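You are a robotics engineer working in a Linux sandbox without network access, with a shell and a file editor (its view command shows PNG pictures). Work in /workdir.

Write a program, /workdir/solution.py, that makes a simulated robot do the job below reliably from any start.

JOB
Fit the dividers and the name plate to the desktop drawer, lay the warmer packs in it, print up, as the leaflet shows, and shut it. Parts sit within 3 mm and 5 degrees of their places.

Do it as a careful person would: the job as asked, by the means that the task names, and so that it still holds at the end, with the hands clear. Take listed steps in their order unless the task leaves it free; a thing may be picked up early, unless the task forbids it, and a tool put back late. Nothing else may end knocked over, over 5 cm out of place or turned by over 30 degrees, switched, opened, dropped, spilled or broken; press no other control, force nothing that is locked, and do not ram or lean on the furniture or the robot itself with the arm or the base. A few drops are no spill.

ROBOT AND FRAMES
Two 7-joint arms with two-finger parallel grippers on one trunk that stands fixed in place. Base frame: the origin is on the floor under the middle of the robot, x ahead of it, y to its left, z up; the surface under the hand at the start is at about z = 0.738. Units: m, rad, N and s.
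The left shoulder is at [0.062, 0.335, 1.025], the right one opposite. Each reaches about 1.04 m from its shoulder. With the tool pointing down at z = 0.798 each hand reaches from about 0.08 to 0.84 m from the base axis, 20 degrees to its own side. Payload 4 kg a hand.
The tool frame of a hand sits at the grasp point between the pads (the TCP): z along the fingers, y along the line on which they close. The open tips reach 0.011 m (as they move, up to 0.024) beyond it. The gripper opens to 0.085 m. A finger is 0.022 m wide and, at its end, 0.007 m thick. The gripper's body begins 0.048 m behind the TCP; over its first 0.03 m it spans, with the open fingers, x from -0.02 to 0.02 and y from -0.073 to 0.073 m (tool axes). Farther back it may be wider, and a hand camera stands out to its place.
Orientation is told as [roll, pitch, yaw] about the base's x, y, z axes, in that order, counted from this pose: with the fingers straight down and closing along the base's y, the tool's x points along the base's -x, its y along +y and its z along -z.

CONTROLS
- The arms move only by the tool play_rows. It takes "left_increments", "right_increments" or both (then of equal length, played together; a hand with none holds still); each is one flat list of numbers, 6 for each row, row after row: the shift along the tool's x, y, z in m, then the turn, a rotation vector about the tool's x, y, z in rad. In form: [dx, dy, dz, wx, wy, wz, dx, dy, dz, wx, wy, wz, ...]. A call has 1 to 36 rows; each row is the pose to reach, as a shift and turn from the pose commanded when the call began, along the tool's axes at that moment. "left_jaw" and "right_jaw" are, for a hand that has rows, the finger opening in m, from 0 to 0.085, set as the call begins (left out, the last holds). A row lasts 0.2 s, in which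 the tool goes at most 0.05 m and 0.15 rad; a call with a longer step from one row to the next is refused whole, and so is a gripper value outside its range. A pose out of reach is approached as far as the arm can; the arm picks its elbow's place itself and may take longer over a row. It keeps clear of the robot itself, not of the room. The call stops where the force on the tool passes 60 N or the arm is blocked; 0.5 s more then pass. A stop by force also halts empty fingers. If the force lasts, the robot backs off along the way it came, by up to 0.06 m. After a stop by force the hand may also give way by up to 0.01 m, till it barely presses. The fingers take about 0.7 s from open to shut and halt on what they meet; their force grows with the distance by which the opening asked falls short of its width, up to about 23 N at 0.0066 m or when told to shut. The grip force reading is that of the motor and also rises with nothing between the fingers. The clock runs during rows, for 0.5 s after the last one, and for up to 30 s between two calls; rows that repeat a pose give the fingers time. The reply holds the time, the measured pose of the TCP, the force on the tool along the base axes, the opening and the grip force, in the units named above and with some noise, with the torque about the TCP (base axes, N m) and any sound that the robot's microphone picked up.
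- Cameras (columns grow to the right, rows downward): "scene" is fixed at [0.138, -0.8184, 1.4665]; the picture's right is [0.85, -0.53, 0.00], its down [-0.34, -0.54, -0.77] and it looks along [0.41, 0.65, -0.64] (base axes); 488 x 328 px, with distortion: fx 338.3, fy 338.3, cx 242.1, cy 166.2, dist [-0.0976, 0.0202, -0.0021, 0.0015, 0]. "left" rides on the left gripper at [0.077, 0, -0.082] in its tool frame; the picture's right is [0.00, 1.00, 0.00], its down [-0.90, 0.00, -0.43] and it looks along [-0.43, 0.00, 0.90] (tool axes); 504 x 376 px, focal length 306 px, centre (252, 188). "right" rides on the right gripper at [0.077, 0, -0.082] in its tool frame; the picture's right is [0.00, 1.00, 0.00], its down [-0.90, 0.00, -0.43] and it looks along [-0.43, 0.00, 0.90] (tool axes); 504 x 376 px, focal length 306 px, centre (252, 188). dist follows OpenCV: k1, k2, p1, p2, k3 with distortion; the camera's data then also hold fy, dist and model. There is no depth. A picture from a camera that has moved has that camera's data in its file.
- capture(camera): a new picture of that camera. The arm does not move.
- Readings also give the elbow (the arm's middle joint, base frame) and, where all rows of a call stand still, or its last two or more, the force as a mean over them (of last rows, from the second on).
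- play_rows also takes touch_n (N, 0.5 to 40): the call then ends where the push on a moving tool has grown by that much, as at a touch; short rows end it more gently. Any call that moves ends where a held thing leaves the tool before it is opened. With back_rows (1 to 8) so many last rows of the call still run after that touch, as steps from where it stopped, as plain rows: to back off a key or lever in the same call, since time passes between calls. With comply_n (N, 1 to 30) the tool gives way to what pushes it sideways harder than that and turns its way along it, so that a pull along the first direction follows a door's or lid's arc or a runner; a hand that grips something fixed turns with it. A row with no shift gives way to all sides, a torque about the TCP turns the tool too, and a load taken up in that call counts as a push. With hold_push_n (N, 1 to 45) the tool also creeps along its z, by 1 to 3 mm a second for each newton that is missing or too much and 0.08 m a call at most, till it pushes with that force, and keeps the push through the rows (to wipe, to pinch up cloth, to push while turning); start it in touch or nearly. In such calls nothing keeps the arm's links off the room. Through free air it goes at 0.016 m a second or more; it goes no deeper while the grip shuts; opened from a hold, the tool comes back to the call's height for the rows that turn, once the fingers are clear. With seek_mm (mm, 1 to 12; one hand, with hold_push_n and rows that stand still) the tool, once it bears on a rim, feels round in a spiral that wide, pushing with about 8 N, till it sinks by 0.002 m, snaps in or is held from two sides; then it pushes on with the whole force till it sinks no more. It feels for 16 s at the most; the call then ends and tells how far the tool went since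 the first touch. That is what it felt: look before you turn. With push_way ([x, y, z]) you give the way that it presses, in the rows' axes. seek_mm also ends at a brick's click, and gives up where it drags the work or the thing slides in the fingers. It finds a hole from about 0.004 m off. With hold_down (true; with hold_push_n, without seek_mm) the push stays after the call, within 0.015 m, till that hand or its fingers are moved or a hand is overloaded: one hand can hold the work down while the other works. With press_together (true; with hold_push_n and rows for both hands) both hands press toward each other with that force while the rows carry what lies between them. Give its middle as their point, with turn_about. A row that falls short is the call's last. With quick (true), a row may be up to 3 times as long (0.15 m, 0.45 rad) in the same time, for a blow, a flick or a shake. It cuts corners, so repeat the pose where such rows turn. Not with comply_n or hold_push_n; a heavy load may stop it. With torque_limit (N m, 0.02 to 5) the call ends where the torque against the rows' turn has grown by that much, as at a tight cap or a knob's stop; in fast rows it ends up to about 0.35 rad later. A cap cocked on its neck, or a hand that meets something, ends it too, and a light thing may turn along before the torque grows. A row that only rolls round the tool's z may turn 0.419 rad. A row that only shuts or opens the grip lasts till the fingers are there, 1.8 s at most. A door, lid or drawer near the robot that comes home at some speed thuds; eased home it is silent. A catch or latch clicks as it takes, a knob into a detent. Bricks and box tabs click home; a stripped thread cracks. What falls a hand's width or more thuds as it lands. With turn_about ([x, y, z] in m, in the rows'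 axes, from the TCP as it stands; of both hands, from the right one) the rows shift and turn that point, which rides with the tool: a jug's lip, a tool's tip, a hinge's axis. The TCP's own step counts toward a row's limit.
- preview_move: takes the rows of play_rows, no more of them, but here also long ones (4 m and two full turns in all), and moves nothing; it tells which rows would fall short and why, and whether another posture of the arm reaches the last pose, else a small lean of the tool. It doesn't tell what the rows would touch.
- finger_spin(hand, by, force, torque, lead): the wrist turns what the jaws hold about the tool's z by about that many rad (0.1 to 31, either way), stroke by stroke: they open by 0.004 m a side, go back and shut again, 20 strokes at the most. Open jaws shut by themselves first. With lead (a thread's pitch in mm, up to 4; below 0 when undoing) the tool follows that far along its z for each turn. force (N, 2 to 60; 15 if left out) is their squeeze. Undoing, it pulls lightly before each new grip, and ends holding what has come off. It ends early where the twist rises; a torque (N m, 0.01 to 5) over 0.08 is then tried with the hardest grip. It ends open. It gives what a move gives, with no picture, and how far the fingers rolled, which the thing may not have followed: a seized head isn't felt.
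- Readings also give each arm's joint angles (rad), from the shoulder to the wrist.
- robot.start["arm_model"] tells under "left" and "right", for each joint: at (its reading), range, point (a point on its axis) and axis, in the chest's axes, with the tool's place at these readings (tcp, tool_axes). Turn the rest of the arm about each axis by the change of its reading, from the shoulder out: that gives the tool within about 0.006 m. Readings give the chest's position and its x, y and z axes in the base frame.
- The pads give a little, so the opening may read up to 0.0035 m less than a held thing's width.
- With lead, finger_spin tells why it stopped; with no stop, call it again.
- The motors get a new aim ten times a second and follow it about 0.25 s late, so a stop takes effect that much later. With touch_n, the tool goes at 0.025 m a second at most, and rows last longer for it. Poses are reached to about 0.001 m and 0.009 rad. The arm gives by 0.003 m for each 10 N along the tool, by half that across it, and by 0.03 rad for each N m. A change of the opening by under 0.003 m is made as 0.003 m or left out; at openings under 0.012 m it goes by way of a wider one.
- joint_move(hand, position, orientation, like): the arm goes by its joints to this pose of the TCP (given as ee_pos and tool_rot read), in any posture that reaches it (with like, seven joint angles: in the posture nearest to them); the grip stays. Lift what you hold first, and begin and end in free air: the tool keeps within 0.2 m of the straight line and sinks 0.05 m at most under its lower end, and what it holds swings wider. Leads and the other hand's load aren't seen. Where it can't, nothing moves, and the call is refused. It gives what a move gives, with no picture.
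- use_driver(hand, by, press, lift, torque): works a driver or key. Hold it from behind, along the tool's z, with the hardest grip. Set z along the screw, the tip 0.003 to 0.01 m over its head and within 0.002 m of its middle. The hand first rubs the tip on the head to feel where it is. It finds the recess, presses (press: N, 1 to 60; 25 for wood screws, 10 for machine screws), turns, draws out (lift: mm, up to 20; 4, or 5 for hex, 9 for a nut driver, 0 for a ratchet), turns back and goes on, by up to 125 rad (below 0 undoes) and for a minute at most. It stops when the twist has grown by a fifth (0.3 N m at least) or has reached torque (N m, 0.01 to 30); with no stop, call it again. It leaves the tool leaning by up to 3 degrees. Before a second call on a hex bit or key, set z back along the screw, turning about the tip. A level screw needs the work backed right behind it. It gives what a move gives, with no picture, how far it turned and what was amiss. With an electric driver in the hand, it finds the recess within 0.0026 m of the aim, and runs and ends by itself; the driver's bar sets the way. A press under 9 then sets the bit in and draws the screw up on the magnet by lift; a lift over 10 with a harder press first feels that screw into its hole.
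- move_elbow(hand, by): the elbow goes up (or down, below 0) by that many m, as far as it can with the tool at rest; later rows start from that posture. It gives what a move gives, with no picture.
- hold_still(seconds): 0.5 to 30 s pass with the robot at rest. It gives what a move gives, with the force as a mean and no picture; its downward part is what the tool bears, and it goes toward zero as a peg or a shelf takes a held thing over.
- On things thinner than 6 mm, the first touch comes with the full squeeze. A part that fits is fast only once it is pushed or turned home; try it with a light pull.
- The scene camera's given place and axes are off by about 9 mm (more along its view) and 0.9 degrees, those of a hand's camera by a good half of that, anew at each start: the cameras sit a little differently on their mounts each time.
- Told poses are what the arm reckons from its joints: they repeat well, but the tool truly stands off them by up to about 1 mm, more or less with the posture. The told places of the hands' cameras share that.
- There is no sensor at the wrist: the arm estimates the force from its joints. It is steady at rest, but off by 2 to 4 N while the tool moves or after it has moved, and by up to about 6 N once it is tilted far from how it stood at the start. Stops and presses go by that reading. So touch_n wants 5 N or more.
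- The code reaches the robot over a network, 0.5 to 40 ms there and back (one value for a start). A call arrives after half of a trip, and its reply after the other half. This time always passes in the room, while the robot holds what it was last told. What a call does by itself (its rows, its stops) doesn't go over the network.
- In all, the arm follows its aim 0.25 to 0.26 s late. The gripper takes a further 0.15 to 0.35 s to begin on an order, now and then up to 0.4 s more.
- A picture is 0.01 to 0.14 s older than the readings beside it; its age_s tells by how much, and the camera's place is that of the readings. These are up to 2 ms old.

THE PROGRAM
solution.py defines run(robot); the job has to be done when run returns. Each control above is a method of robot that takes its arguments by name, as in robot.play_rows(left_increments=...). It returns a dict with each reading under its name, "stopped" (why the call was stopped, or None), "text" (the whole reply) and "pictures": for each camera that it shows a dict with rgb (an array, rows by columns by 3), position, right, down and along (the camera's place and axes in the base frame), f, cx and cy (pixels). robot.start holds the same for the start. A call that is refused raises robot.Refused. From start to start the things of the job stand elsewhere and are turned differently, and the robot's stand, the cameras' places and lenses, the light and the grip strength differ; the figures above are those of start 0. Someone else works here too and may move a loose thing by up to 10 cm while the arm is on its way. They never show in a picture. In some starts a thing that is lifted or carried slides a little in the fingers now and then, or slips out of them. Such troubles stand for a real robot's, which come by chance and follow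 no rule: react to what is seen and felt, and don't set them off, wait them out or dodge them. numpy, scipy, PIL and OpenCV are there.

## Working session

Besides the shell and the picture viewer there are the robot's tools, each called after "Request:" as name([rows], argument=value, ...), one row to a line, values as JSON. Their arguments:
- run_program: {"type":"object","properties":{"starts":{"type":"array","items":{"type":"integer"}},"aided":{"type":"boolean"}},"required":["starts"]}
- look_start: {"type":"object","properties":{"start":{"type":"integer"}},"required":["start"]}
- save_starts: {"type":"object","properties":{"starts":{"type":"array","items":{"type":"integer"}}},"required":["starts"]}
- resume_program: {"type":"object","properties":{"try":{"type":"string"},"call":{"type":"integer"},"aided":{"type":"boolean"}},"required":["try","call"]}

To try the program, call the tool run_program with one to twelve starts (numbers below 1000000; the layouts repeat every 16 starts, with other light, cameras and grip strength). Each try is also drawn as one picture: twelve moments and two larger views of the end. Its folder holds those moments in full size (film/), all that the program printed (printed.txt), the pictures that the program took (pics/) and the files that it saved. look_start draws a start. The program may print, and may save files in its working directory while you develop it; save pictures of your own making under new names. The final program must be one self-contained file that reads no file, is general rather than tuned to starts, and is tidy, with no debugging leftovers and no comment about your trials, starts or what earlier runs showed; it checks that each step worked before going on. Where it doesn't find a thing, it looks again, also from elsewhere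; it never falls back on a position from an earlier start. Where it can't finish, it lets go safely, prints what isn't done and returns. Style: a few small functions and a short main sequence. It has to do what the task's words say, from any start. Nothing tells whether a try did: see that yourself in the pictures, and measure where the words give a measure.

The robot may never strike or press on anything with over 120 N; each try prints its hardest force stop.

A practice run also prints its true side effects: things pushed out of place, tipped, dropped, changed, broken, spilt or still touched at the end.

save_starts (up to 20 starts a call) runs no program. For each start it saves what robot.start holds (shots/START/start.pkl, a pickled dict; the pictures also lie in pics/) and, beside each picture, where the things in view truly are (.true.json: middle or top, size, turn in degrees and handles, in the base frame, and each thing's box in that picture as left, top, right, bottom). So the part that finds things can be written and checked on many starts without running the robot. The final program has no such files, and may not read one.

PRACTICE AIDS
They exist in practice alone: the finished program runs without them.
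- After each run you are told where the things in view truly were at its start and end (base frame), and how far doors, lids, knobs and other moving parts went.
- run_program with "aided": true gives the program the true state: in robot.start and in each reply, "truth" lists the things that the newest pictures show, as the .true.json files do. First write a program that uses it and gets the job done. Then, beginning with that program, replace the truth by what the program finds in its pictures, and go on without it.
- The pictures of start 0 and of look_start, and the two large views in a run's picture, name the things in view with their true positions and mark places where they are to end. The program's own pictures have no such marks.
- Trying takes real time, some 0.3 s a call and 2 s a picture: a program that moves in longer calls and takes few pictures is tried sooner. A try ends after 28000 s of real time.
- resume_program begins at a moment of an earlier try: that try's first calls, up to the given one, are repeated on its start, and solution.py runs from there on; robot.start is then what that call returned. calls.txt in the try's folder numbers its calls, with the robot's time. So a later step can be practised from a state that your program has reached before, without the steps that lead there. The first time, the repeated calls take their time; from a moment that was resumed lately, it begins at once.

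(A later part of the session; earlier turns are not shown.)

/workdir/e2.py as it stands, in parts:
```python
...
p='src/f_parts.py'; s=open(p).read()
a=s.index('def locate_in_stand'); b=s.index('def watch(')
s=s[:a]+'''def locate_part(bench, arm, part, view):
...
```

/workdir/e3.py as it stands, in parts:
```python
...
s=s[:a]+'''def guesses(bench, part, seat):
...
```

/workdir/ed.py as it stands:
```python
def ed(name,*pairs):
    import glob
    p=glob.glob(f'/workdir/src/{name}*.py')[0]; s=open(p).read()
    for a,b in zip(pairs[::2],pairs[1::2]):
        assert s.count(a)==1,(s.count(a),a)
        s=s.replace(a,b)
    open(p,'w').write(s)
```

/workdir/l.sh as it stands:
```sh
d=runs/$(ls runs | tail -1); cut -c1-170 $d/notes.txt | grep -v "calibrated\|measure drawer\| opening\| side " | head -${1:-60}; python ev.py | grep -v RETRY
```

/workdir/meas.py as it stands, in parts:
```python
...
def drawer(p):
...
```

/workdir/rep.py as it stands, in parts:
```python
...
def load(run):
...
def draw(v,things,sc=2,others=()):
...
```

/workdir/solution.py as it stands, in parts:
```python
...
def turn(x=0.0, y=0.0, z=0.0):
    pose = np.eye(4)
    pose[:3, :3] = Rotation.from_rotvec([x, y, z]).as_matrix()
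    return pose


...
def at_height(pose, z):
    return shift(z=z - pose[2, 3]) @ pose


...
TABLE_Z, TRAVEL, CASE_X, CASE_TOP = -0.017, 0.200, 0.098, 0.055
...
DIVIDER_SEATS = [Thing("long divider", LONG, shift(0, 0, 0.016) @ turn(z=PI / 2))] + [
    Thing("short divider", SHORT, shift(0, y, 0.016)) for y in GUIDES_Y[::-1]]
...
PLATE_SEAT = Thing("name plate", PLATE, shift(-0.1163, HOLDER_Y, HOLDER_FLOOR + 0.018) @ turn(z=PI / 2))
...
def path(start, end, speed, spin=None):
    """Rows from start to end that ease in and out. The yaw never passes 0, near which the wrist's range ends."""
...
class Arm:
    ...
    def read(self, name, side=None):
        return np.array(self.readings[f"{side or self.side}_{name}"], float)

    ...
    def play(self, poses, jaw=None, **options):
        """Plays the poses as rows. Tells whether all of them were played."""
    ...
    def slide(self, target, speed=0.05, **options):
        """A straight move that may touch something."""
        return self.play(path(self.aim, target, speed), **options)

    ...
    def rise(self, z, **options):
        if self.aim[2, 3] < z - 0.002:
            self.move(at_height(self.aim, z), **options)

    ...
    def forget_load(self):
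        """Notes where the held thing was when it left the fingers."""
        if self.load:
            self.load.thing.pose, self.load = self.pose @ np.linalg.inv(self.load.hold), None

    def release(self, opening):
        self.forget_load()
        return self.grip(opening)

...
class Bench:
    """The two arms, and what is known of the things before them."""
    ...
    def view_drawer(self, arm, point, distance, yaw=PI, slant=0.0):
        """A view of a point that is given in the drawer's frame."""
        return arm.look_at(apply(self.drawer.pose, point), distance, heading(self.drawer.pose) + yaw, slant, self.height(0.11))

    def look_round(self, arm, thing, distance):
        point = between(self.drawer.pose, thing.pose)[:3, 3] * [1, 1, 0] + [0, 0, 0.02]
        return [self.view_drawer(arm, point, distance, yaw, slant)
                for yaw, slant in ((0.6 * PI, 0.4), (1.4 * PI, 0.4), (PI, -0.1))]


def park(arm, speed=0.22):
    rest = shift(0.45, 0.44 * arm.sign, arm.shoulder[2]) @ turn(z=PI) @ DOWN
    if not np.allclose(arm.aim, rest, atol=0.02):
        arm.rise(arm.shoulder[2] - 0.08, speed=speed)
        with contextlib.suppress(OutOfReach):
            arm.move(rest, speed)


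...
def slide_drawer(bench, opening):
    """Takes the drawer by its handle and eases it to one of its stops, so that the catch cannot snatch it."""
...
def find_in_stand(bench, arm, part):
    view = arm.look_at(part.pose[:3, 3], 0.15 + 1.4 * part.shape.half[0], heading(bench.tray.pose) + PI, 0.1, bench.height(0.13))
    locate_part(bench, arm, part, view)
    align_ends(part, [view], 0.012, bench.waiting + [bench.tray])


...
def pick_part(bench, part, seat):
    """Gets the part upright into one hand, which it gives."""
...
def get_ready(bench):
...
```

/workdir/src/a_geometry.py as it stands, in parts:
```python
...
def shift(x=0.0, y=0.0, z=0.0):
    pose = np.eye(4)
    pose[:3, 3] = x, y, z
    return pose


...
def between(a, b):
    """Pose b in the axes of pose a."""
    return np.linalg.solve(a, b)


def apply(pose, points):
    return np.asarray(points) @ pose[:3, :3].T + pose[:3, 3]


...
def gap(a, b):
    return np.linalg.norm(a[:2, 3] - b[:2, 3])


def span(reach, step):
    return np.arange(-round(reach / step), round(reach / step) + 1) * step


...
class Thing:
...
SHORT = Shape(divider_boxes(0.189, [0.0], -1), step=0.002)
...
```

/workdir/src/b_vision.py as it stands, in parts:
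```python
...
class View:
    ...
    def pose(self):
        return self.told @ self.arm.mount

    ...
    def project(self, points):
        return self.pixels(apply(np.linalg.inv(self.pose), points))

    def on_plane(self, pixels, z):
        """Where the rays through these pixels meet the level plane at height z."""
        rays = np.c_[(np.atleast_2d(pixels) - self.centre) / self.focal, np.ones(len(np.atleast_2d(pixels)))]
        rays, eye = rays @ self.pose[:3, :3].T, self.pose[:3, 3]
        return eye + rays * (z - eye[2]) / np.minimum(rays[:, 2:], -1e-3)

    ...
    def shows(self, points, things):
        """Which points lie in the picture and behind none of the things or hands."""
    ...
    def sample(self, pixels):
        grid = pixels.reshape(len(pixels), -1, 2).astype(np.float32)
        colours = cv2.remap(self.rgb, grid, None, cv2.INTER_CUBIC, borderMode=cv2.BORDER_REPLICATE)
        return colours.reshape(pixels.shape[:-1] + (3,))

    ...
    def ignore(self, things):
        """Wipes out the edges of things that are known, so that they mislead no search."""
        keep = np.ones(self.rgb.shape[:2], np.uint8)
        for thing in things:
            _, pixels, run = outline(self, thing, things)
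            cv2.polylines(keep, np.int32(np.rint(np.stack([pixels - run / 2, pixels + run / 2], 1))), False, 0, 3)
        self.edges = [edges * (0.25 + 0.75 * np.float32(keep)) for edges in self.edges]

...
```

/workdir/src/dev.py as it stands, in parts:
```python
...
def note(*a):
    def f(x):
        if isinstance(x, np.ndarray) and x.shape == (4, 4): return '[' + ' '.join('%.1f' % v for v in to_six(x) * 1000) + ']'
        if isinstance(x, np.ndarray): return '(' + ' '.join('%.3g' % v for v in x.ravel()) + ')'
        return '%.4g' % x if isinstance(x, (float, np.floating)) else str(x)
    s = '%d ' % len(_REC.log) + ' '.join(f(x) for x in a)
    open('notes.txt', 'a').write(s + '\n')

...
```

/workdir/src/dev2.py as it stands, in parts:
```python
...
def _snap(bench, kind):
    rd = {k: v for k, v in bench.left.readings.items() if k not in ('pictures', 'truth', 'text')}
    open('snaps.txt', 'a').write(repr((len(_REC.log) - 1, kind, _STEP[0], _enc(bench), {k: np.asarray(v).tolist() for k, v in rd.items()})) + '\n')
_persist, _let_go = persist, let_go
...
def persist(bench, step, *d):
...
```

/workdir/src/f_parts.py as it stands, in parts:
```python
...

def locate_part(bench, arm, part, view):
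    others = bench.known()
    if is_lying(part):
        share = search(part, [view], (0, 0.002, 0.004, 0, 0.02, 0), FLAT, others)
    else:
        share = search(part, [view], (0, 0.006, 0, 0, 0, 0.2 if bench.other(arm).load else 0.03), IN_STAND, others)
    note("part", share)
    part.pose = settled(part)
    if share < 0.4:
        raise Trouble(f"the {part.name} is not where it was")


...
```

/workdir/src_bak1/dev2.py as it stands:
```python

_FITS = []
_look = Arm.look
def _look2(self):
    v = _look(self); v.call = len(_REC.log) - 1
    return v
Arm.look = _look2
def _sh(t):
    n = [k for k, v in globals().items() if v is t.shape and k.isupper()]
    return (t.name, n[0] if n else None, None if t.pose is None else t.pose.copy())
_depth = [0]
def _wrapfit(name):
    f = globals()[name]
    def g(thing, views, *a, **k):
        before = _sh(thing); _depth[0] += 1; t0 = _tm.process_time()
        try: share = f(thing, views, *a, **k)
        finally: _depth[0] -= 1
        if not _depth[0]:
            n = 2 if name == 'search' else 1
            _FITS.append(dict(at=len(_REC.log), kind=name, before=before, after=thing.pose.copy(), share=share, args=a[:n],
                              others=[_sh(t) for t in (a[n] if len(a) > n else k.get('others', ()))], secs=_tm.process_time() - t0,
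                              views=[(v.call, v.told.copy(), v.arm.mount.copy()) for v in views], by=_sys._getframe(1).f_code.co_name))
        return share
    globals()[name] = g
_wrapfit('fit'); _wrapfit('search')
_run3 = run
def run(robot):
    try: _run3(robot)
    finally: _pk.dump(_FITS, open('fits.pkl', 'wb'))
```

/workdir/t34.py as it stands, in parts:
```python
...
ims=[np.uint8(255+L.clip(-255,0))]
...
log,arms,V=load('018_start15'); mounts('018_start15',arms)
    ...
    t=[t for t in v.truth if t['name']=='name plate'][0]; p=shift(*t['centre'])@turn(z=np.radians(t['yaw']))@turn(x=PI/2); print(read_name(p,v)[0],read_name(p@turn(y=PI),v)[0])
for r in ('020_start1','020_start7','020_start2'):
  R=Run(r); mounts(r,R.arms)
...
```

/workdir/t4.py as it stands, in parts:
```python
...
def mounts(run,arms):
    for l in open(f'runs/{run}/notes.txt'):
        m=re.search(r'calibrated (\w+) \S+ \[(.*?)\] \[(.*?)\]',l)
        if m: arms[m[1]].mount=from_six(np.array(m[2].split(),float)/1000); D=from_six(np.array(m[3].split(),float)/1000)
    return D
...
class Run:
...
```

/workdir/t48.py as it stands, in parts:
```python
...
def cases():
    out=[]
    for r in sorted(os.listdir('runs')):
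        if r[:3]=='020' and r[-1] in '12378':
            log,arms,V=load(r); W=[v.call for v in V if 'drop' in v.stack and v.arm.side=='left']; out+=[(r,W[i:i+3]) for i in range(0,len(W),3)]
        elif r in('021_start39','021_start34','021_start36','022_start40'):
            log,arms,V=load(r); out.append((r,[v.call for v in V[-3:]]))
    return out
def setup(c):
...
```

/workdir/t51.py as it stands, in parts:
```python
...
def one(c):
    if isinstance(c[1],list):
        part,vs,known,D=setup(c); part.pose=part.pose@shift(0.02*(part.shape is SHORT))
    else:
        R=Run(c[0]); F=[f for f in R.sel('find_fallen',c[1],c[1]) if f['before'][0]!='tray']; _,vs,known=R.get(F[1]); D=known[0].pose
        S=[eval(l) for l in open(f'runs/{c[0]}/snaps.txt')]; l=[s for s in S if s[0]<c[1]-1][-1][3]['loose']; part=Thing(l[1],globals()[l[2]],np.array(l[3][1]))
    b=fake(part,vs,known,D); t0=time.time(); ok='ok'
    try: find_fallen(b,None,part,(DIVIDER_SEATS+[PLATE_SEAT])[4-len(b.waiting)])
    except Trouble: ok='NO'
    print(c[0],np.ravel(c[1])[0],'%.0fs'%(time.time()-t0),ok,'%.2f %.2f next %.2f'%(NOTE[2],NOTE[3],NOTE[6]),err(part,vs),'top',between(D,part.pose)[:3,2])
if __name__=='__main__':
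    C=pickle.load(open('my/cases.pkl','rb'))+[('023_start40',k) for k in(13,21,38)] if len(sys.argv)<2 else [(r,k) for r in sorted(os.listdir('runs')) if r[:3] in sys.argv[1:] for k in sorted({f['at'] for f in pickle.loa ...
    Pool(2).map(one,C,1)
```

Request:
resume_program(try="022_start40", call=96, aided=true)

```text
start 40: the program ran to its end; ended at 401 s after 85 calls; force stops 0; side effects: none; picture: runs/026_start40/film.png
truly, at the start (base frame, m): long divider middle [0.576, 0.434, 0.759], turned 10.0 degrees; short divider middle [0.491, 0.454, 0.759], turned 10.0 degrees; short divider middle [0.485, 0.489, 0.759], turned 10.0 degrees; short divider middle [0.479, 0.523, 0.759], turned 10.0 degrees; name plate middle [0.629, 0.535, 0.761], turned -80.0 degrees; foot warmer pack middle [0.531, -0.139, 0.753], turned -76.0 degrees; foot warmer pack middle [0.637, -0.209, 0.753], turned -77.0 degrees; foot warmer pack middle [0.728, -0.192, 0.753], turned 104.0 degrees; foot warmer pack middle [0.802, -0.088, 0.753], turned -75.0 degrees; hand warmer pack middle [0.547, -0.226, 0.753], turned -83.0 degrees; hand warmer pack middle [0.621, -0.122, 0.753], turned 99.0 degrees; hand warmer pack middle [0.712, -0.105, 0.753], turned -82.0 degrees; hand warmer pack middle [0.818, -0.175, 0.753], turned -81.0 degrees; desktop drawer middle [0.535, 0.151, 0.765], slid to 0.1892 (shut 0.0, open 0.2); divider tray middle [0.566, 0.493, 0.746], turned -80.0 degrees; desktop drawer unit middle [0.76, 0.198, 0.773], turned -78.0 degrees
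truly, at the end (base frame, m): long divider middle [0.56, 0.157, 0.77], turned -78.0 degrees; short divider middle [0.542, 0.245, 0.77], turned 12.0 degrees; short divider middle [0.511, 0.376, 0.744], turned 10.0 degrees; short divider middle [0.479, 0.522, 0.759], turned 10.0 degrees; name plate middle [0.629, 0.535, 0.761], turned -80.0 degrees; foot warmer pack middle [0.531, -0.139, 0.753], turned -76.0 degrees; foot warmer pack middle [0.637, -0.209, 0.753], turned -77.0 degrees; foot warmer pack middle [0.728, -0.192, 0.753], turned 104.0 degrees; foot warmer pack middle [0.802, -0.088, 0.753], turned -75.0 degrees; hand warmer pack middle [0.547, -0.226, 0.753], turned -83.0 degrees; hand warmer pack middle [0.621, -0.122, 0.753], turned 99.0 degrees; desktop drawer middle [0.525, 0.149, 0.765], slid to 0.1988 (shut 0.0, open 0.2); desktop drawer unit middle [0.76, 0.198, 0.773], turned -78.0 degrees; divider tray middle [0.566, 0.492, 0.746], turned -80.0 degrees
truly, parts that move: desktop drawer slides from 0 (shut) to 200 (open) mm: 189.2 at the start, 189.2 to 200 on the way, 198.8 at the end
Stopped: the short divider is not where it was. Not done: fit the short divider, fit the short divider, measure the cells, lay a foot warmer pack, lay a foot warmer pack, lay a foot warmer pack, lay a foot warmer pack, lay a hand warmer pack, lay a hand warmer pack, lay a hand warmer pack, lay a hand warmer pack, press the dividers home, fit the name plate, shut the drawer.
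```

```bash
cd /workdir && sh l.sh 70
```

```text
4 part 1
7 part 0.991
7 located short divider [0.0 0.1 0.2 0.0 0.0 -0.9] (-0 0 0) 0.018
9 part 1
9 located short divider [-0.0 -0.2 0.2 0.0 0.0 -0.7] (-0 0 0) 0.018
12 grip 0.0041 (24) (0.9 -0.6 1) [0.0 0.1 -0.1 4.0 5.0 -0.2]
16 DROP travel 0.4118
17 RETRY fit_part dev drop
29 FALLEN short divider 1.089 0.7364 [2.1 221.8 -3.4 -1493.4 25.6 -18.1] next 1.063
29 RETRY fit_part the short divider is not to be seen
37 FALLEN short divider 1.131 0.7 [-103.1 96.3 5.3 1226.3 1182.9 1205.7] next 1.094
37 RETRY fit_part the short divider is not to be seen
45 FALLEN short divider 1.071 0.5975 [-104.1 94.1 3.0 1207.2 1213.5 1188.8] next 1.051
45 RETRY fit_part the short divider is not to be seen
53 FALLEN short divider 1.08 0.6111 [-105.2 95.4 2.7 1233.2 1184.7 1215.5] next 1.029
53 RETRY fit_part the short divider is not to be seen
61 FALLEN short divider 1.184 0.7419 [-103.2 96.5 5.8 1223.3 1183.5 1210.2] next 1.061
64 part 0.5676
64 located short divider [-0.1 -2.2 7.0 0.0 11.4 -0.1] (0.03 -0 0) 0.046
67 part 0.4394
67 located short divider [-0.1 1.2 -6.3 -0.2 -17.8 0.2] (0.03 -0 0) 0.046
72 part 0.5103
72 located short divider [-0.1 -2.0 7.2 0.1 16.0 -0.0] (0.03 -0 0) 0.046
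75 part 0.3667
75 RETRY fit_part the short divider is not where it was
026_start40 calls 86 placed 2 worst long divider [0.5 0.8 0.1] yaw 0 tilt 0 open 0.1988
    P: Stopped: the short divider is not where it was. Not done: fit the short divider, fit the short divid
```

```bash
cd /workdir && cat > t55.py <<'E'
from t31 import *
import sys
R=Run(sys.argv[1]); ims=[]
for k in [k for k in sorted(R.V) if int(sys.argv[2])<=k<=int(sys.argv[3])][:6]:
    v=R.V[k]; ims.append(draw(v,[],1)); print(k,[(t['name'][:5],t['centre'],t['yaw'],t['tilt']) for t in v.truth or [] if t['tilt']>3])
while len(ims)%3: ims.append(ims[0]*0)
cv2.imwrite('my/d1.png',np.vstack([np.hstack(ims[i:i+3]) for i in range(0,len(ims),3)]))
E
python t55.py 026_start40 23 36
```

```text
Traceback (most recent call last):
  File "/workdir/t55.py", line 5, in <module>
    v=R.V[k]; ims.append(draw(v,[],1)); print(k,[(t['name'][:5],t['centre'],t['yaw'],t['tilt']) for t in v.truth or [] if t['tilt']>3])
                                                                                                                          ~^^^^^^^^
KeyError: 'tilt'
```

View /workdir/my/d1.png

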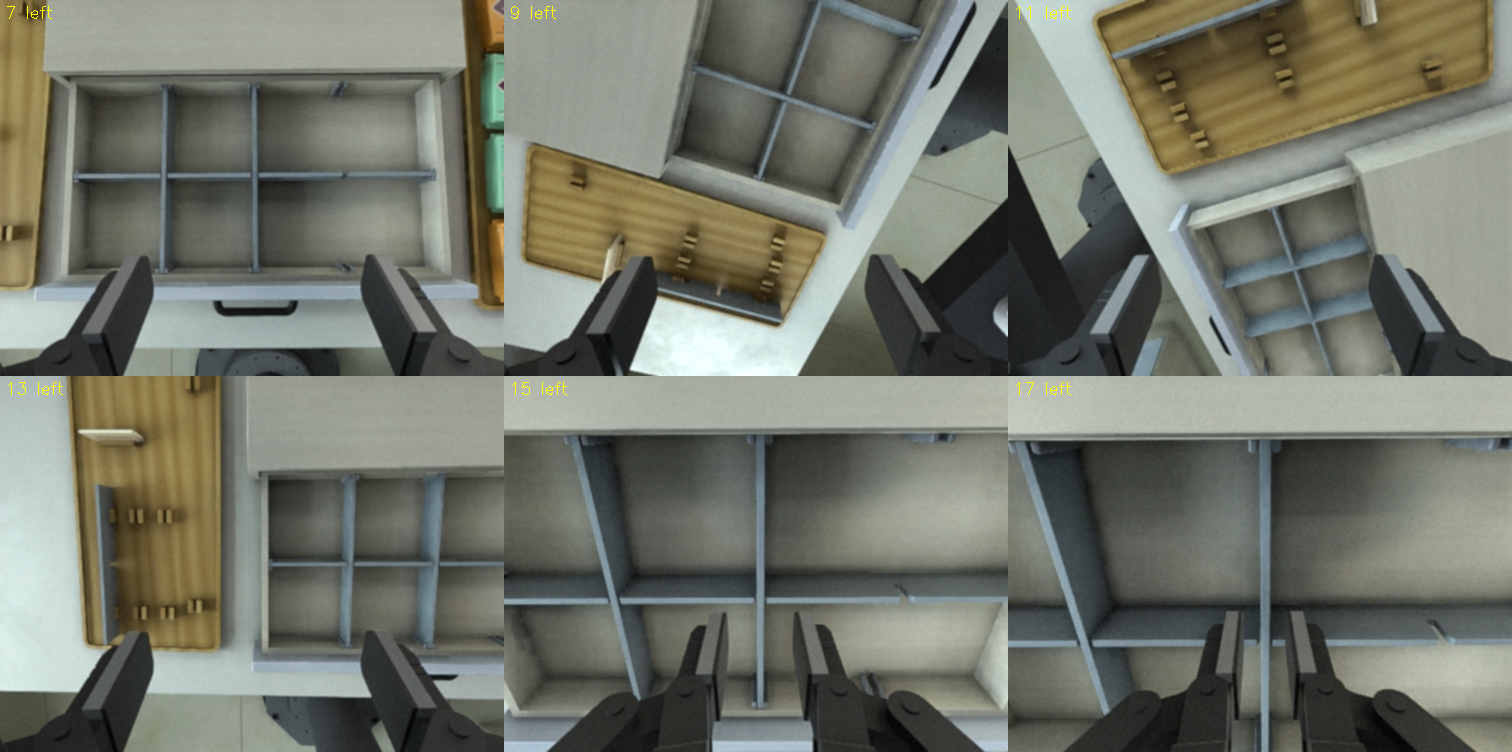

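```bash
cd /workdir && sed -i "s/if t\['tilt'\]>3/if t.get('tilt',0)>3/" t55.py && python t55.py 026_start40 23 29
```

```text
24 [('short', [0.511, 0.376, 0.744], 10.0, 69)]
26 [('short', [0.511, 0.376, 0.744], 10.0, 69)]
28 [('short', [0.511, 0.376, 0.744], 10.0, 69)]
```

View /workdir/my/d1.png

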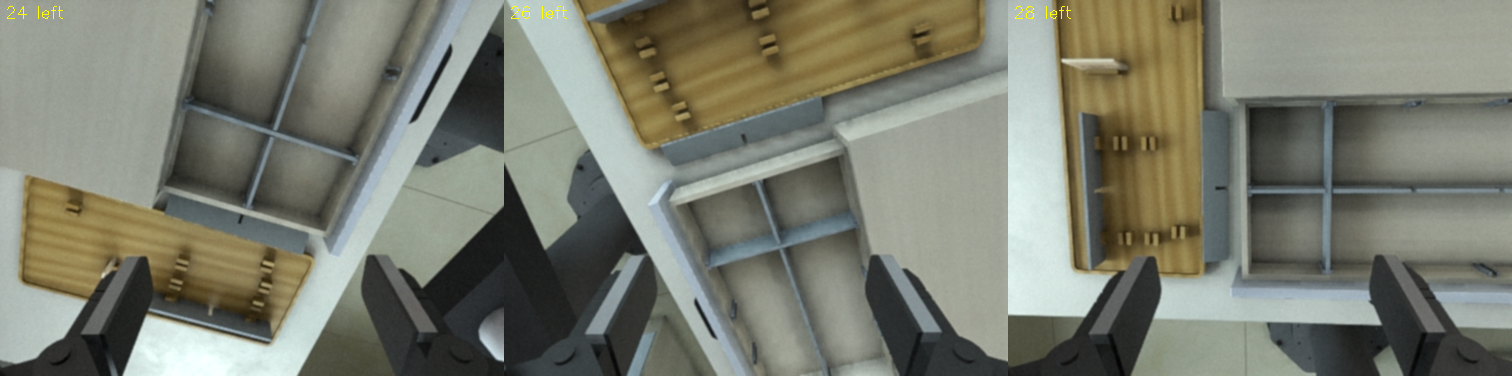

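```bash
cd /workdir && cat > t56.py <<'E'
from t51 import *
def case(c):
    R=Run(c[0])
    if isinstance(c[1],list):
        part,vs,known,D=setup(c); part.pose=part.pose@shift(0.02*(part.shape is SHORT))
    else:
        F=[f for f in R.sel('find_fallen',c[1],c[1]) if f['before'][0]!='tray']; _,vs,known=R.get(F[1]); D=known[0].pose
        S=[eval(l) for l in open(f'runs/{c[0]}/snaps.txt')]; l=[s for s in S if s[0]<c[1]-1][-1][3]['loose']; part=Thing(l[1],globals()[l[2]],np.array(l[3][1]))
    R=Run('022_start40' if c[0]=='023_start40' else c[0])
    G=[f for f in R.fits if f['by'] in('locate_in_stand','locate_part') and f['before'][0]==part.name and f['at']<vs[0].call and f['after'][2,2]>0.9]
    G=[f for f in G if gap(f['after'],G[-1]['after'])<0.01]
    st=[]
    for f in G[:3]: t,v,o=R.get(f); t.pose=f['after']; st.append((t,v[0],o))
    return part,vs,known,D,st
CASES=[c for c in pickle.load(open('my/cases.pkl','rb')) if not(c[0]=='020_start2' and c[1][0]>60)]+[('023_start40',k) for k in(13,38)]+[('026_start40',29)]
def tint(c):
    l=np.log(np.maximum(c,0)+20); return l-l.mean(-1,keepdims=True)
def skin(part):
    h=part.shape.half; P=[]
    for lo,hi in part.shape.boxes:
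        if hi[2]-lo[2]>0.005: P+=[(x,y,z) for x in np.arange(lo[0]+.002,hi[0]-.001,.004) for y in(-h[1],h[1]) for z in np.arange(lo[2]+.002,hi[2]-.001,.004)]
    return np.array(P)
if __name__=='__main__':
    ims=[]
    for c in CASES:
        part,vs,known,D,st=case(c); t,v,o=st[-1]
        P=apply(t.pose,[(x,0,t.shape.half[2]) for x in span(t.shape.half[0]*.9,.002)]); P=P[v.shows(P,o)]; col=np.median(v.sample(v.project(P)),0); ref=tint(col)
        T=min([x for w in vs for x in w.truth if x['name']==part.name and x['tilt']>-1],key=lambda x:np.linalg.norm(x['centre'][:2]-part.pose[:2,3])-x['tilt']*.001)
        p=np.array(T['centre'])+.3*part.shape.half[0]*np.array([np.cos(np.radians(T['yaw'])),np.sin(np.radians(T['yaw'])),0])
        print(c[0],vs[0].call,part.name[:5],col.round(),ref*100,'|',*[tint(w.sample(w.project(p[None]))[0])*100 for w in vs],T['tilt'])
        w=vs[-1] if not isinstance(c[1],list) else vs[0]; L=np.exp(-.5*(np.linalg.norm(tint(cv2.GaussianBlur(w.rgb,(0,0),1))-ref,axis=2)/.05)**2)
        ims.append(cv2.resize(np.hstack([draw(w,[],1),np.repeat((L*255).astype(np.uint8)[...,None],3,2)]),None,fx=.5,fy=.5,interpolation=cv2.INTER_AREA))
    while len(ims)%3: ims.append(ims[0]*0)
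    cv2.imwrite('my/d2.png',np.vstack([np.hstack(ims[i:i+3]) for i in range(0,len(ims),3)]))
E
python t56.py
```

```text
020_start1 112 short [ 98. 106. 109.] [-5.11  1.38  3.73] | [ 1.02  1.2  -2.21] [ 1.82  1.42 -3.24] [-6.3   2.44  3.86] 0
020_start1 131 short [ 95. 102. 105.] [-4.93  1.14  3.79] | [-0.08  0.64 -0.56] [ 4.84  1.1  -5.94] [-3.48  2.41  1.06] 0
020_start2 57 long  [ 93.  98. 103.] [-4.08 -0.26  4.34] | [-1.87 -2.59  4.46] [-0.95 -0.36  1.31] [-0.03 -1.41  1.44] 94
020_start3 140 short [103. 115. 123.] [-7.9   0.81  7.09] | [-7.38  0.83  6.55] [-7.58  1.81  5.76] [-3.78  1.01  2.77] 90
020_start7 87 short [127. 133. 142.] [-4.69 -0.6   5.29] | [-3.15  0.15  3.  ] [ 3.76  1.33 -5.09] [-2.81  0.02  2.78] 90
020_start7 107 short [122. 128. 134.] [-4.1  -0.05  4.15] | [-2.7  -0.43  3.13] [-3.24 -0.17  3.41] [-2.68 -0.78  3.46] 90
020_start7 127 short [ 94. 100. 106.] [-4.89  0.07  4.82] | [-2.74 -0.77  3.51] [-3.26  0.03  3.24] [-2.76 -0.51  3.28] 87
020_start8 86 short [ 91. 106. 124.] [-12.92  -0.31  13.23] | [-11.59   0.49  11.1 ] [ 1.63  1.62 -3.26] [-8.28  0.13  8.14] 90
020_start8 106 short [ 79.  92. 109.] [-13.04  -0.46  13.5 ] | [-11.92  -0.35  12.27] [-0.39  0.86 -0.47] [-8.1 -0.1  8.2] 90
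020_start8 126 short [70. 82. 97.] [-12.72  -0.77  13.5 ] | [-10.17  -0.87  11.04] [-10.9   -1.07  11.97] [-9.4 -1.3 10.7] 90
021_start34 438 name  [137. 139. 138.] [-0.62  0.49  0.12] | [ 0.26 -2.09  1.83] [ 1.24 -3.7   2.46] [-1.34 -1.93  3.27] 90
021_start36 434 name  [146. 139. 123.] [ 6.32  2.28 -8.6 ] | [ 6.12  1.17 -7.29] [ 7.52  1.23 -8.75] [ 6.51  1.71 -8.22] 90
021_start39 97 short [125. 148. 146.] [-9.47  5.29  4.17] | [-1.1   3.68 -2.58] [-7.92  4.58  3.34] [-5.56  4.05  1.52] 0
022_start40 123 short [ 98. 107. 102.] [-3.41  3.5  -0.09] | [-9.78  2.57  7.21] [-8.2   2.41  5.79] [-9.79  2.13  7.66] 90Traceback (most recent call last):
  File "/workdir/t56.py", line 26, in <module>
    part,vs,known,D,st=case(c); t,v,o=st[-1]
                                      ~~^^^^
IndexError: list index out of range
```

View /workdir/my/d2.png

```text
The path /workdir/my/d2.png does not exist. Please provide a valid path.
```

```bash
cd /workdir && python - <<'E'
from t56 import *
rows=[]
for c in [('026_start40',29),('023_start40',13)]:
    part,vs,known,D,st=case(c)
    for v in vs: v.ignore(known)
    rows.append(np.hstack([np.max(v.edges,0) for v in vs]))
cv2.imwrite('my/d2.png',(np.vstack(rows)*255).astype(np.uint8))
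E
```

```text
(no output)
```

View /workdir/my/d2.png

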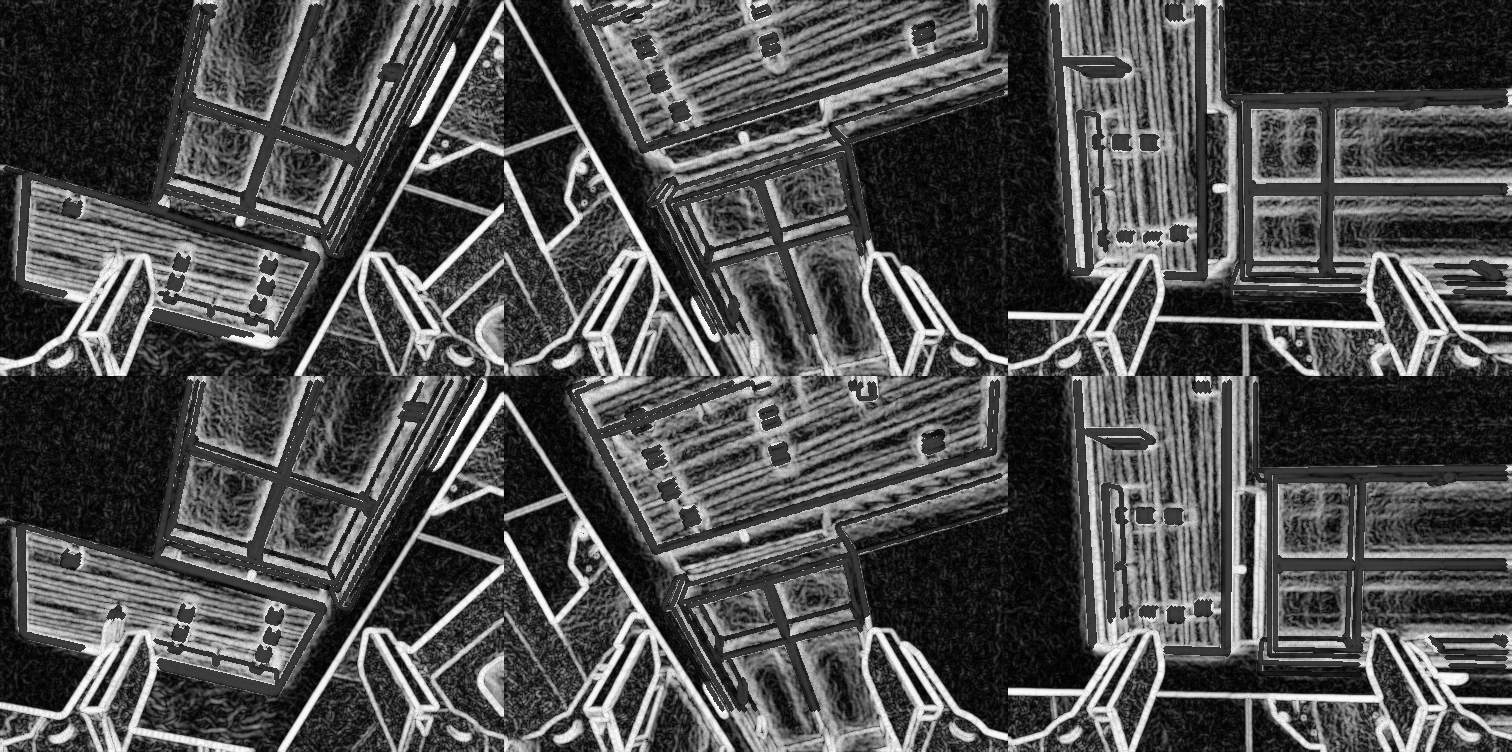

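```bash
cd /workdir && python - <<'E'
from t56 import *
R=Run('026_start40'); mounts('026_start40',R.arms); ims=[]
def ed(l):
    smooth = cv2.GaussianBlur(l, (0, 0), 0.7)
    gx, gy = (cv2.Sobel(smooth, cv2.CV_32F, *order) / 8 for order in ((1, 0), (0, 1)))
    xx, yy, xy = (cv2.GaussianBlur(p.sum(2), (0, 0), 0.7) for p in (gx * gx, gy * gy, gx * gy))
    s = np.hypot(xx - yy, 2 * xy) ** 0.75
    return s / (s + 0.03 ** 1.5)
A=[];B=[]
for a,b in ((24,32),(26,34),(28,36)):
    v,e=R.V[b],R.V[a]; print(six(between(v.pose,e.pose)))
    px=np.stack(np.meshgrid(*map(np.arange,v.size)),-1)
    old=e.sample(e.project(v.on_plane(px.reshape(-1,2),0.76)).reshape(px.shape))
    d=np.log(v.rgb+30)-np.log(np.maximum(old,0)+30)
    A.append(np.clip(128+d[:,:,::-1]*600,0,255)); B.append(np.repeat(np.minimum(ed(d),ed(np.log(v.rgb+30)))[...,None]*255,3,2))
cv2.imwrite('my/d2.png',np.vstack([np.hstack(A),np.hstack(B)]).astype(np.uint8))
E
```

```text
[-0.76  0.64 -1.29  6.61  2.65 -4.01]
[ 1.6   0.67 -0.47 -1.84 -5.01  3.53]
[ 0.95  0.51 -0.7   3.64 -9.56 -1.38]
```

View /workdir/my/d2.png

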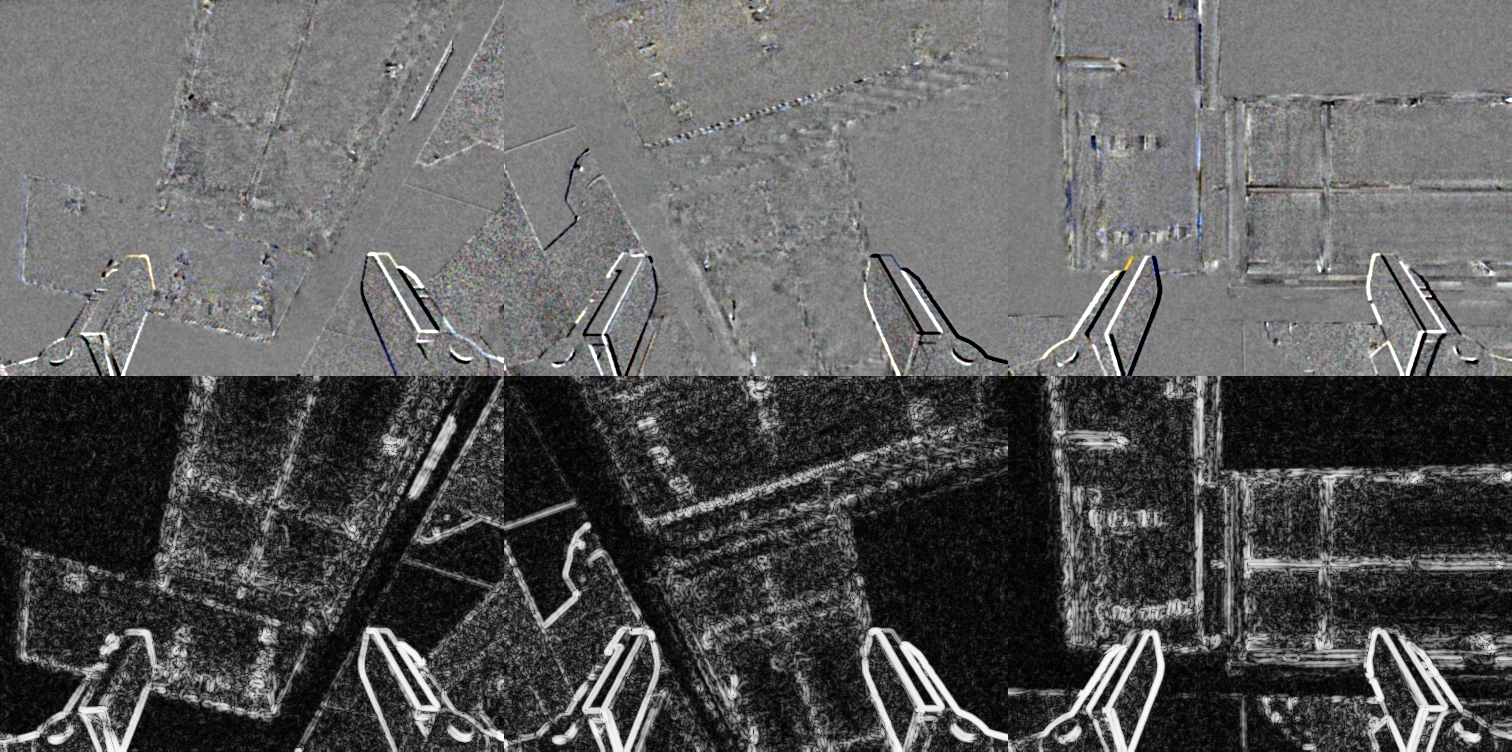

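```bash
cd /workdir && python - <<'E'
from ed import ed
ed('f_','''def guesses(bench, part, seat):''','''def survey(bench):
    """Views of the whole way from the seats to the stands, always from the same places."""
    park(bench.right)
    return [bench.view_drawer(bench.left, (x, y, 0), 0.4) for x, y in ((-0.02, -0.02), (-0.02, 0.16), (0.02, 0.32))]


def guesses(bench, part, seat):''')
E
cat > ex10.py <<'E'

def run(robot):
    bench = Bench(robot); get_ready(bench); slide_drawer(bench, TRAVEL)
    rng = np.random.default_rng(int(abs(bench.drawer.pose[0,3])*1e6))
    k = rng.integers(0, 3)
    for i, seat in enumerate(DIVIDER_SEATS + [PLATE_SEAT]):
        if i < k: persist(bench, fit_part, seat); continue
        survey(bench)
        arm, part = bench.left, bench.waiting.pop(0)
        try:
            find_in_stand(bench, arm, part); pick_part(bench, part, seat); grasp = arm.load
            target = grasp.seat @ grasp.hold; clear = target[2, 3] + 0.08; tilt = rng.normal(0, 0.15), rng.normal(0, 0.1)
            if rng.random() < 0.4:
                arm.slide(at_height(arm.aim, arm.aim[2,3]+rng.uniform(0.3,1)*(clear-arm.aim[2,3])) @ turn(*tilt)); arm.release(arm.read("opening")+0.006)
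            else:
                arm.rise(clear); rows = path(arm.aim, at_height(target, clear), 0.12); n = max(4, int(rng.uniform(0.25,0.95)*len(rows)))
                rows = [r @ turn(*np.multiply(tilt, min(1, (j + 1) / 12))) for j, r in enumerate(rows)]
                arm.play(rows[:n-2]); arm.play(rows[n-2:n+2], arm.read("opening")+0.008)
        except Trouble as t: note('TROUBLE', t)
        except robot.Refused as t: note('TROUBLE', t); arm.release(0.02)
        arm.forget_load(); bench.loose = part; _let_go(bench)
        survey(bench); _snap(bench, 'case')
        T = [t for r in _REC.log[-6:] for t in r[2].get('truth') or [] if t['name'] == part.name]
        old = [t['centre'] for r in _REC.log if r[0] == 'capture' and 'survey' in r[3] and not any(r is q for q in _REC.log[-8:]) for t in r[2]['truth'] if t['name'] == part.name]
        c = max((t['centre'] for t in T), key=lambda c: np.linalg.norm(np.subtract(old, c), axis=1).min(), default=None)
        note('CASE', part.name, c)
        if c is not None: bench.look_round(arm, Thing('', None, shift(*c)), 0.25 + part.shape.half[0])
E
cat src/[a-z]_*.py ex10.py src/dev.py src/dev2.py > solution.py
```

```text
(no output)
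```

Request:
run_program(starts=[0,4], aided=true)

```text
start 0: the program ran to its end; ended at 376 s after 223 calls; force stops 0; side effects: none; picture: runs/027_start0/film.png
truly, at the start (base frame, m): long divider middle [0.632, 0.156, 0.76], turned -13.0 degrees; short divider middle [0.562, 0.209, 0.76], turned -13.0 degrees; short divider middle [0.57, 0.243, 0.76], turned -13.0 degrees; short divider middle [0.578, 0.277, 0.76], turned -13.0 degrees; name plate middle [0.721, 0.228, 0.762], turned -103.0 degrees; foot warmer pack middle [0.4, -0.358, 0.754], turned -101.0 degrees; foot warmer pack middle [0.469, -0.465, 0.754], turned -102.0 degrees; foot warmer pack middle [0.559, -0.486, 0.754], turned 79.0 degrees; foot warmer pack middle [0.669, -0.422, 0.754], turned -100.0 degrees; hand warmer pack middle [0.38, -0.443, 0.754], turned -108.0 degrees; hand warmer pack middle [0.49, -0.379, 0.754], turned 74.0 degrees; hand warmer pack middle [0.579, -0.401, 0.754], turned -107.0 degrees; hand warmer pack middle [0.648, -0.508, 0.754], turned -106.0 degrees; warmer tray middle [0.524, -0.433, 0.743], turned -104.0 degrees; desktop drawer middle [0.512, -0.102, 0.766], slid to 0.1948 (shut 0.0, open 0.2); divider tray middle [0.646, 0.215, 0.747], turned -103.0 degrees
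truly, at the end (base frame, m): long divider middle [0.543, -0.108, 0.771], turned -101.0 degrees; short divider middle [0.56, -0.02, 0.771], turned -11.0 degrees; short divider middle [0.568, 0.016, 0.789], turned -22.0 degrees; short divider middle [0.541, -0.095, 0.789], turned -17.0 degrees; name plate middle [0.719, 0.227, 0.762], turned -103.0 degrees; foot warmer pack middle [0.4, -0.358, 0.754], turned -101.0 degrees; foot warmer pack middle [0.469, -0.465, 0.754], turned -102.0 degrees; foot warmer pack middle [0.559, -0.486, 0.754], turned 79.0 degrees; foot warmer pack middle [0.669, -0.422, 0.754], turned -100.0 degrees; hand warmer pack middle [0.38, -0.443, 0.754], turned -108.0 degrees; hand warmer pack middle [0.49, -0.379, 0.754], turned 74.0 degrees; hand warmer pack middle [0.579, -0.401, 0.754], turned -107.0 degrees; hand warmer pack middle [0.648, -0.508, 0.754], turned -106.0 degrees; divider tray middle [0.645, 0.214, 0.747], turned -103.0 degrees; warmer tray middle [0.524, -0.433, 0.743], turned -104.0 degrees; desktop drawer middle [0.508, -0.102, 0.766], slid to 0.1997 (shut 0.0, open 0.2)
truly, parts that move: desktop drawer slides from 0 (shut) to 200 (open) mm: 194.8 at the start, 194.8 to 200 on the way, 199.7 at the end

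start 4: the program ran to its end; ended at 307 s after 198 calls; force stops 0; side effects: none; picture: runs/027_start4/film.png
truly, at the start (base frame, m): long divider middle [0.541, 0.336, 0.761], turned 17.0 degrees; short divider middle [0.454, 0.347, 0.761], turned 17.0 degrees; short divider middle [0.444, 0.38, 0.761], turned 17.0 degrees; short divider middle [0.434, 0.414, 0.761], turned 17.0 degrees; name plate middle [0.583, 0.442, 0.763], turned -73.0 degrees; foot warmer pack middle [0.508, -0.24, 0.755], turned -71.0 degrees; foot warmer pack middle [0.62, -0.299, 0.755], turned -72.0 degrees; foot warmer pack middle [0.709, -0.274, 0.755], turned 109.0 degrees; foot warmer pack middle [0.773, -0.165, 0.755], turned -70.0 degrees; hand warmer pack middle [0.532, -0.324, 0.755], turned -78.0 degrees; hand warmer pack middle [0.596, -0.215, 0.755], turned 104.0 degrees; hand warmer pack middle [0.685, -0.19, 0.755], turned -77.0 degrees; hand warmer pack middle [0.797, -0.249, 0.755], turned -76.0 degrees; desktop drawer middle [0.486, 0.057, 0.767], slid to 0.2 (shut 0.0, open 0.2); desktop drawer unit middle [0.719, 0.117, 0.775], turned -76.0 degrees; divider tray middle [0.524, 0.393, 0.748], turned -73.0 degrees
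truly, at the end (base frame, m): long divider middle [0.501, 0.13, 0.778], turned -51.0 degrees; short divider middle [0.454, 0.346, 0.761], turned 17.0 degrees; short divider middle [0.464, 0.297, 0.755], turned 25.0 degrees; short divider middle [0.503, 0.131, 0.783], turned 31.0 degrees; name plate middle [0.547, -0.023, 0.758], turned -108.0 degrees; foot warmer pack middle [0.508, -0.24, 0.755], turned -71.0 degrees; foot warmer pack middle [0.62, -0.299, 0.755], turned -72.0 degrees; foot warmer pack middle [0.709, -0.274, 0.755], turned 109.0 degrees; foot warmer pack middle [0.773, -0.165, 0.755], turned -70.0 degrees; hand warmer pack middle [0.532, -0.324, 0.755], turned -78.0 degrees; hand warmer pack middle [0.596, -0.215, 0.755], turned 104.0 degrees; hand warmer pack middle [0.685, -0.19, 0.755], turned -77.0 degrees; hand warmer pack middle [0.797, -0.249, 0.755], turned -76.0 degrees; desktop drawer middle [0.486, 0.057, 0.767], slid to 0.2 (shut 0.0, open 0.2); desktop drawer unit middle [0.719, 0.117, 0.775], turned -76.0 degrees; warmer tray middle [0.653, -0.245, 0.744], turned -74.0 degrees
truly, parts that move: desktop drawer slides from 0 (shut) to 200 (open) mm: 200 at the start, 200 to 200 on the way, 200 at the end
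```

```bash
cd /workdir && grep -h "CASE\|TROUBLE\|CRASH\|RETRY" runs/027*/notes.txt
```

```text
52 RETRY fit_part it slipped out of the fingers
147 CASE short divider [0.567, 0.016, 0.789]
182 CASE short divider [0.541, -0.095, 0.789]
218 CASE name plate [0.719, 0.227, 0.762]
56 CASE long divider [0.501, 0.13, 0.778]
79 TROUBLE it slipped out of the fingers
88 CASE short divider [0.435, 0.413, 0.761]
124 CASE short divider [0.464, 0.297, 0.755]
160 CASE short divider [0.503, 0.131, 0.783]
193 CASE name plate [0.547, -0.023, 0.758]
```

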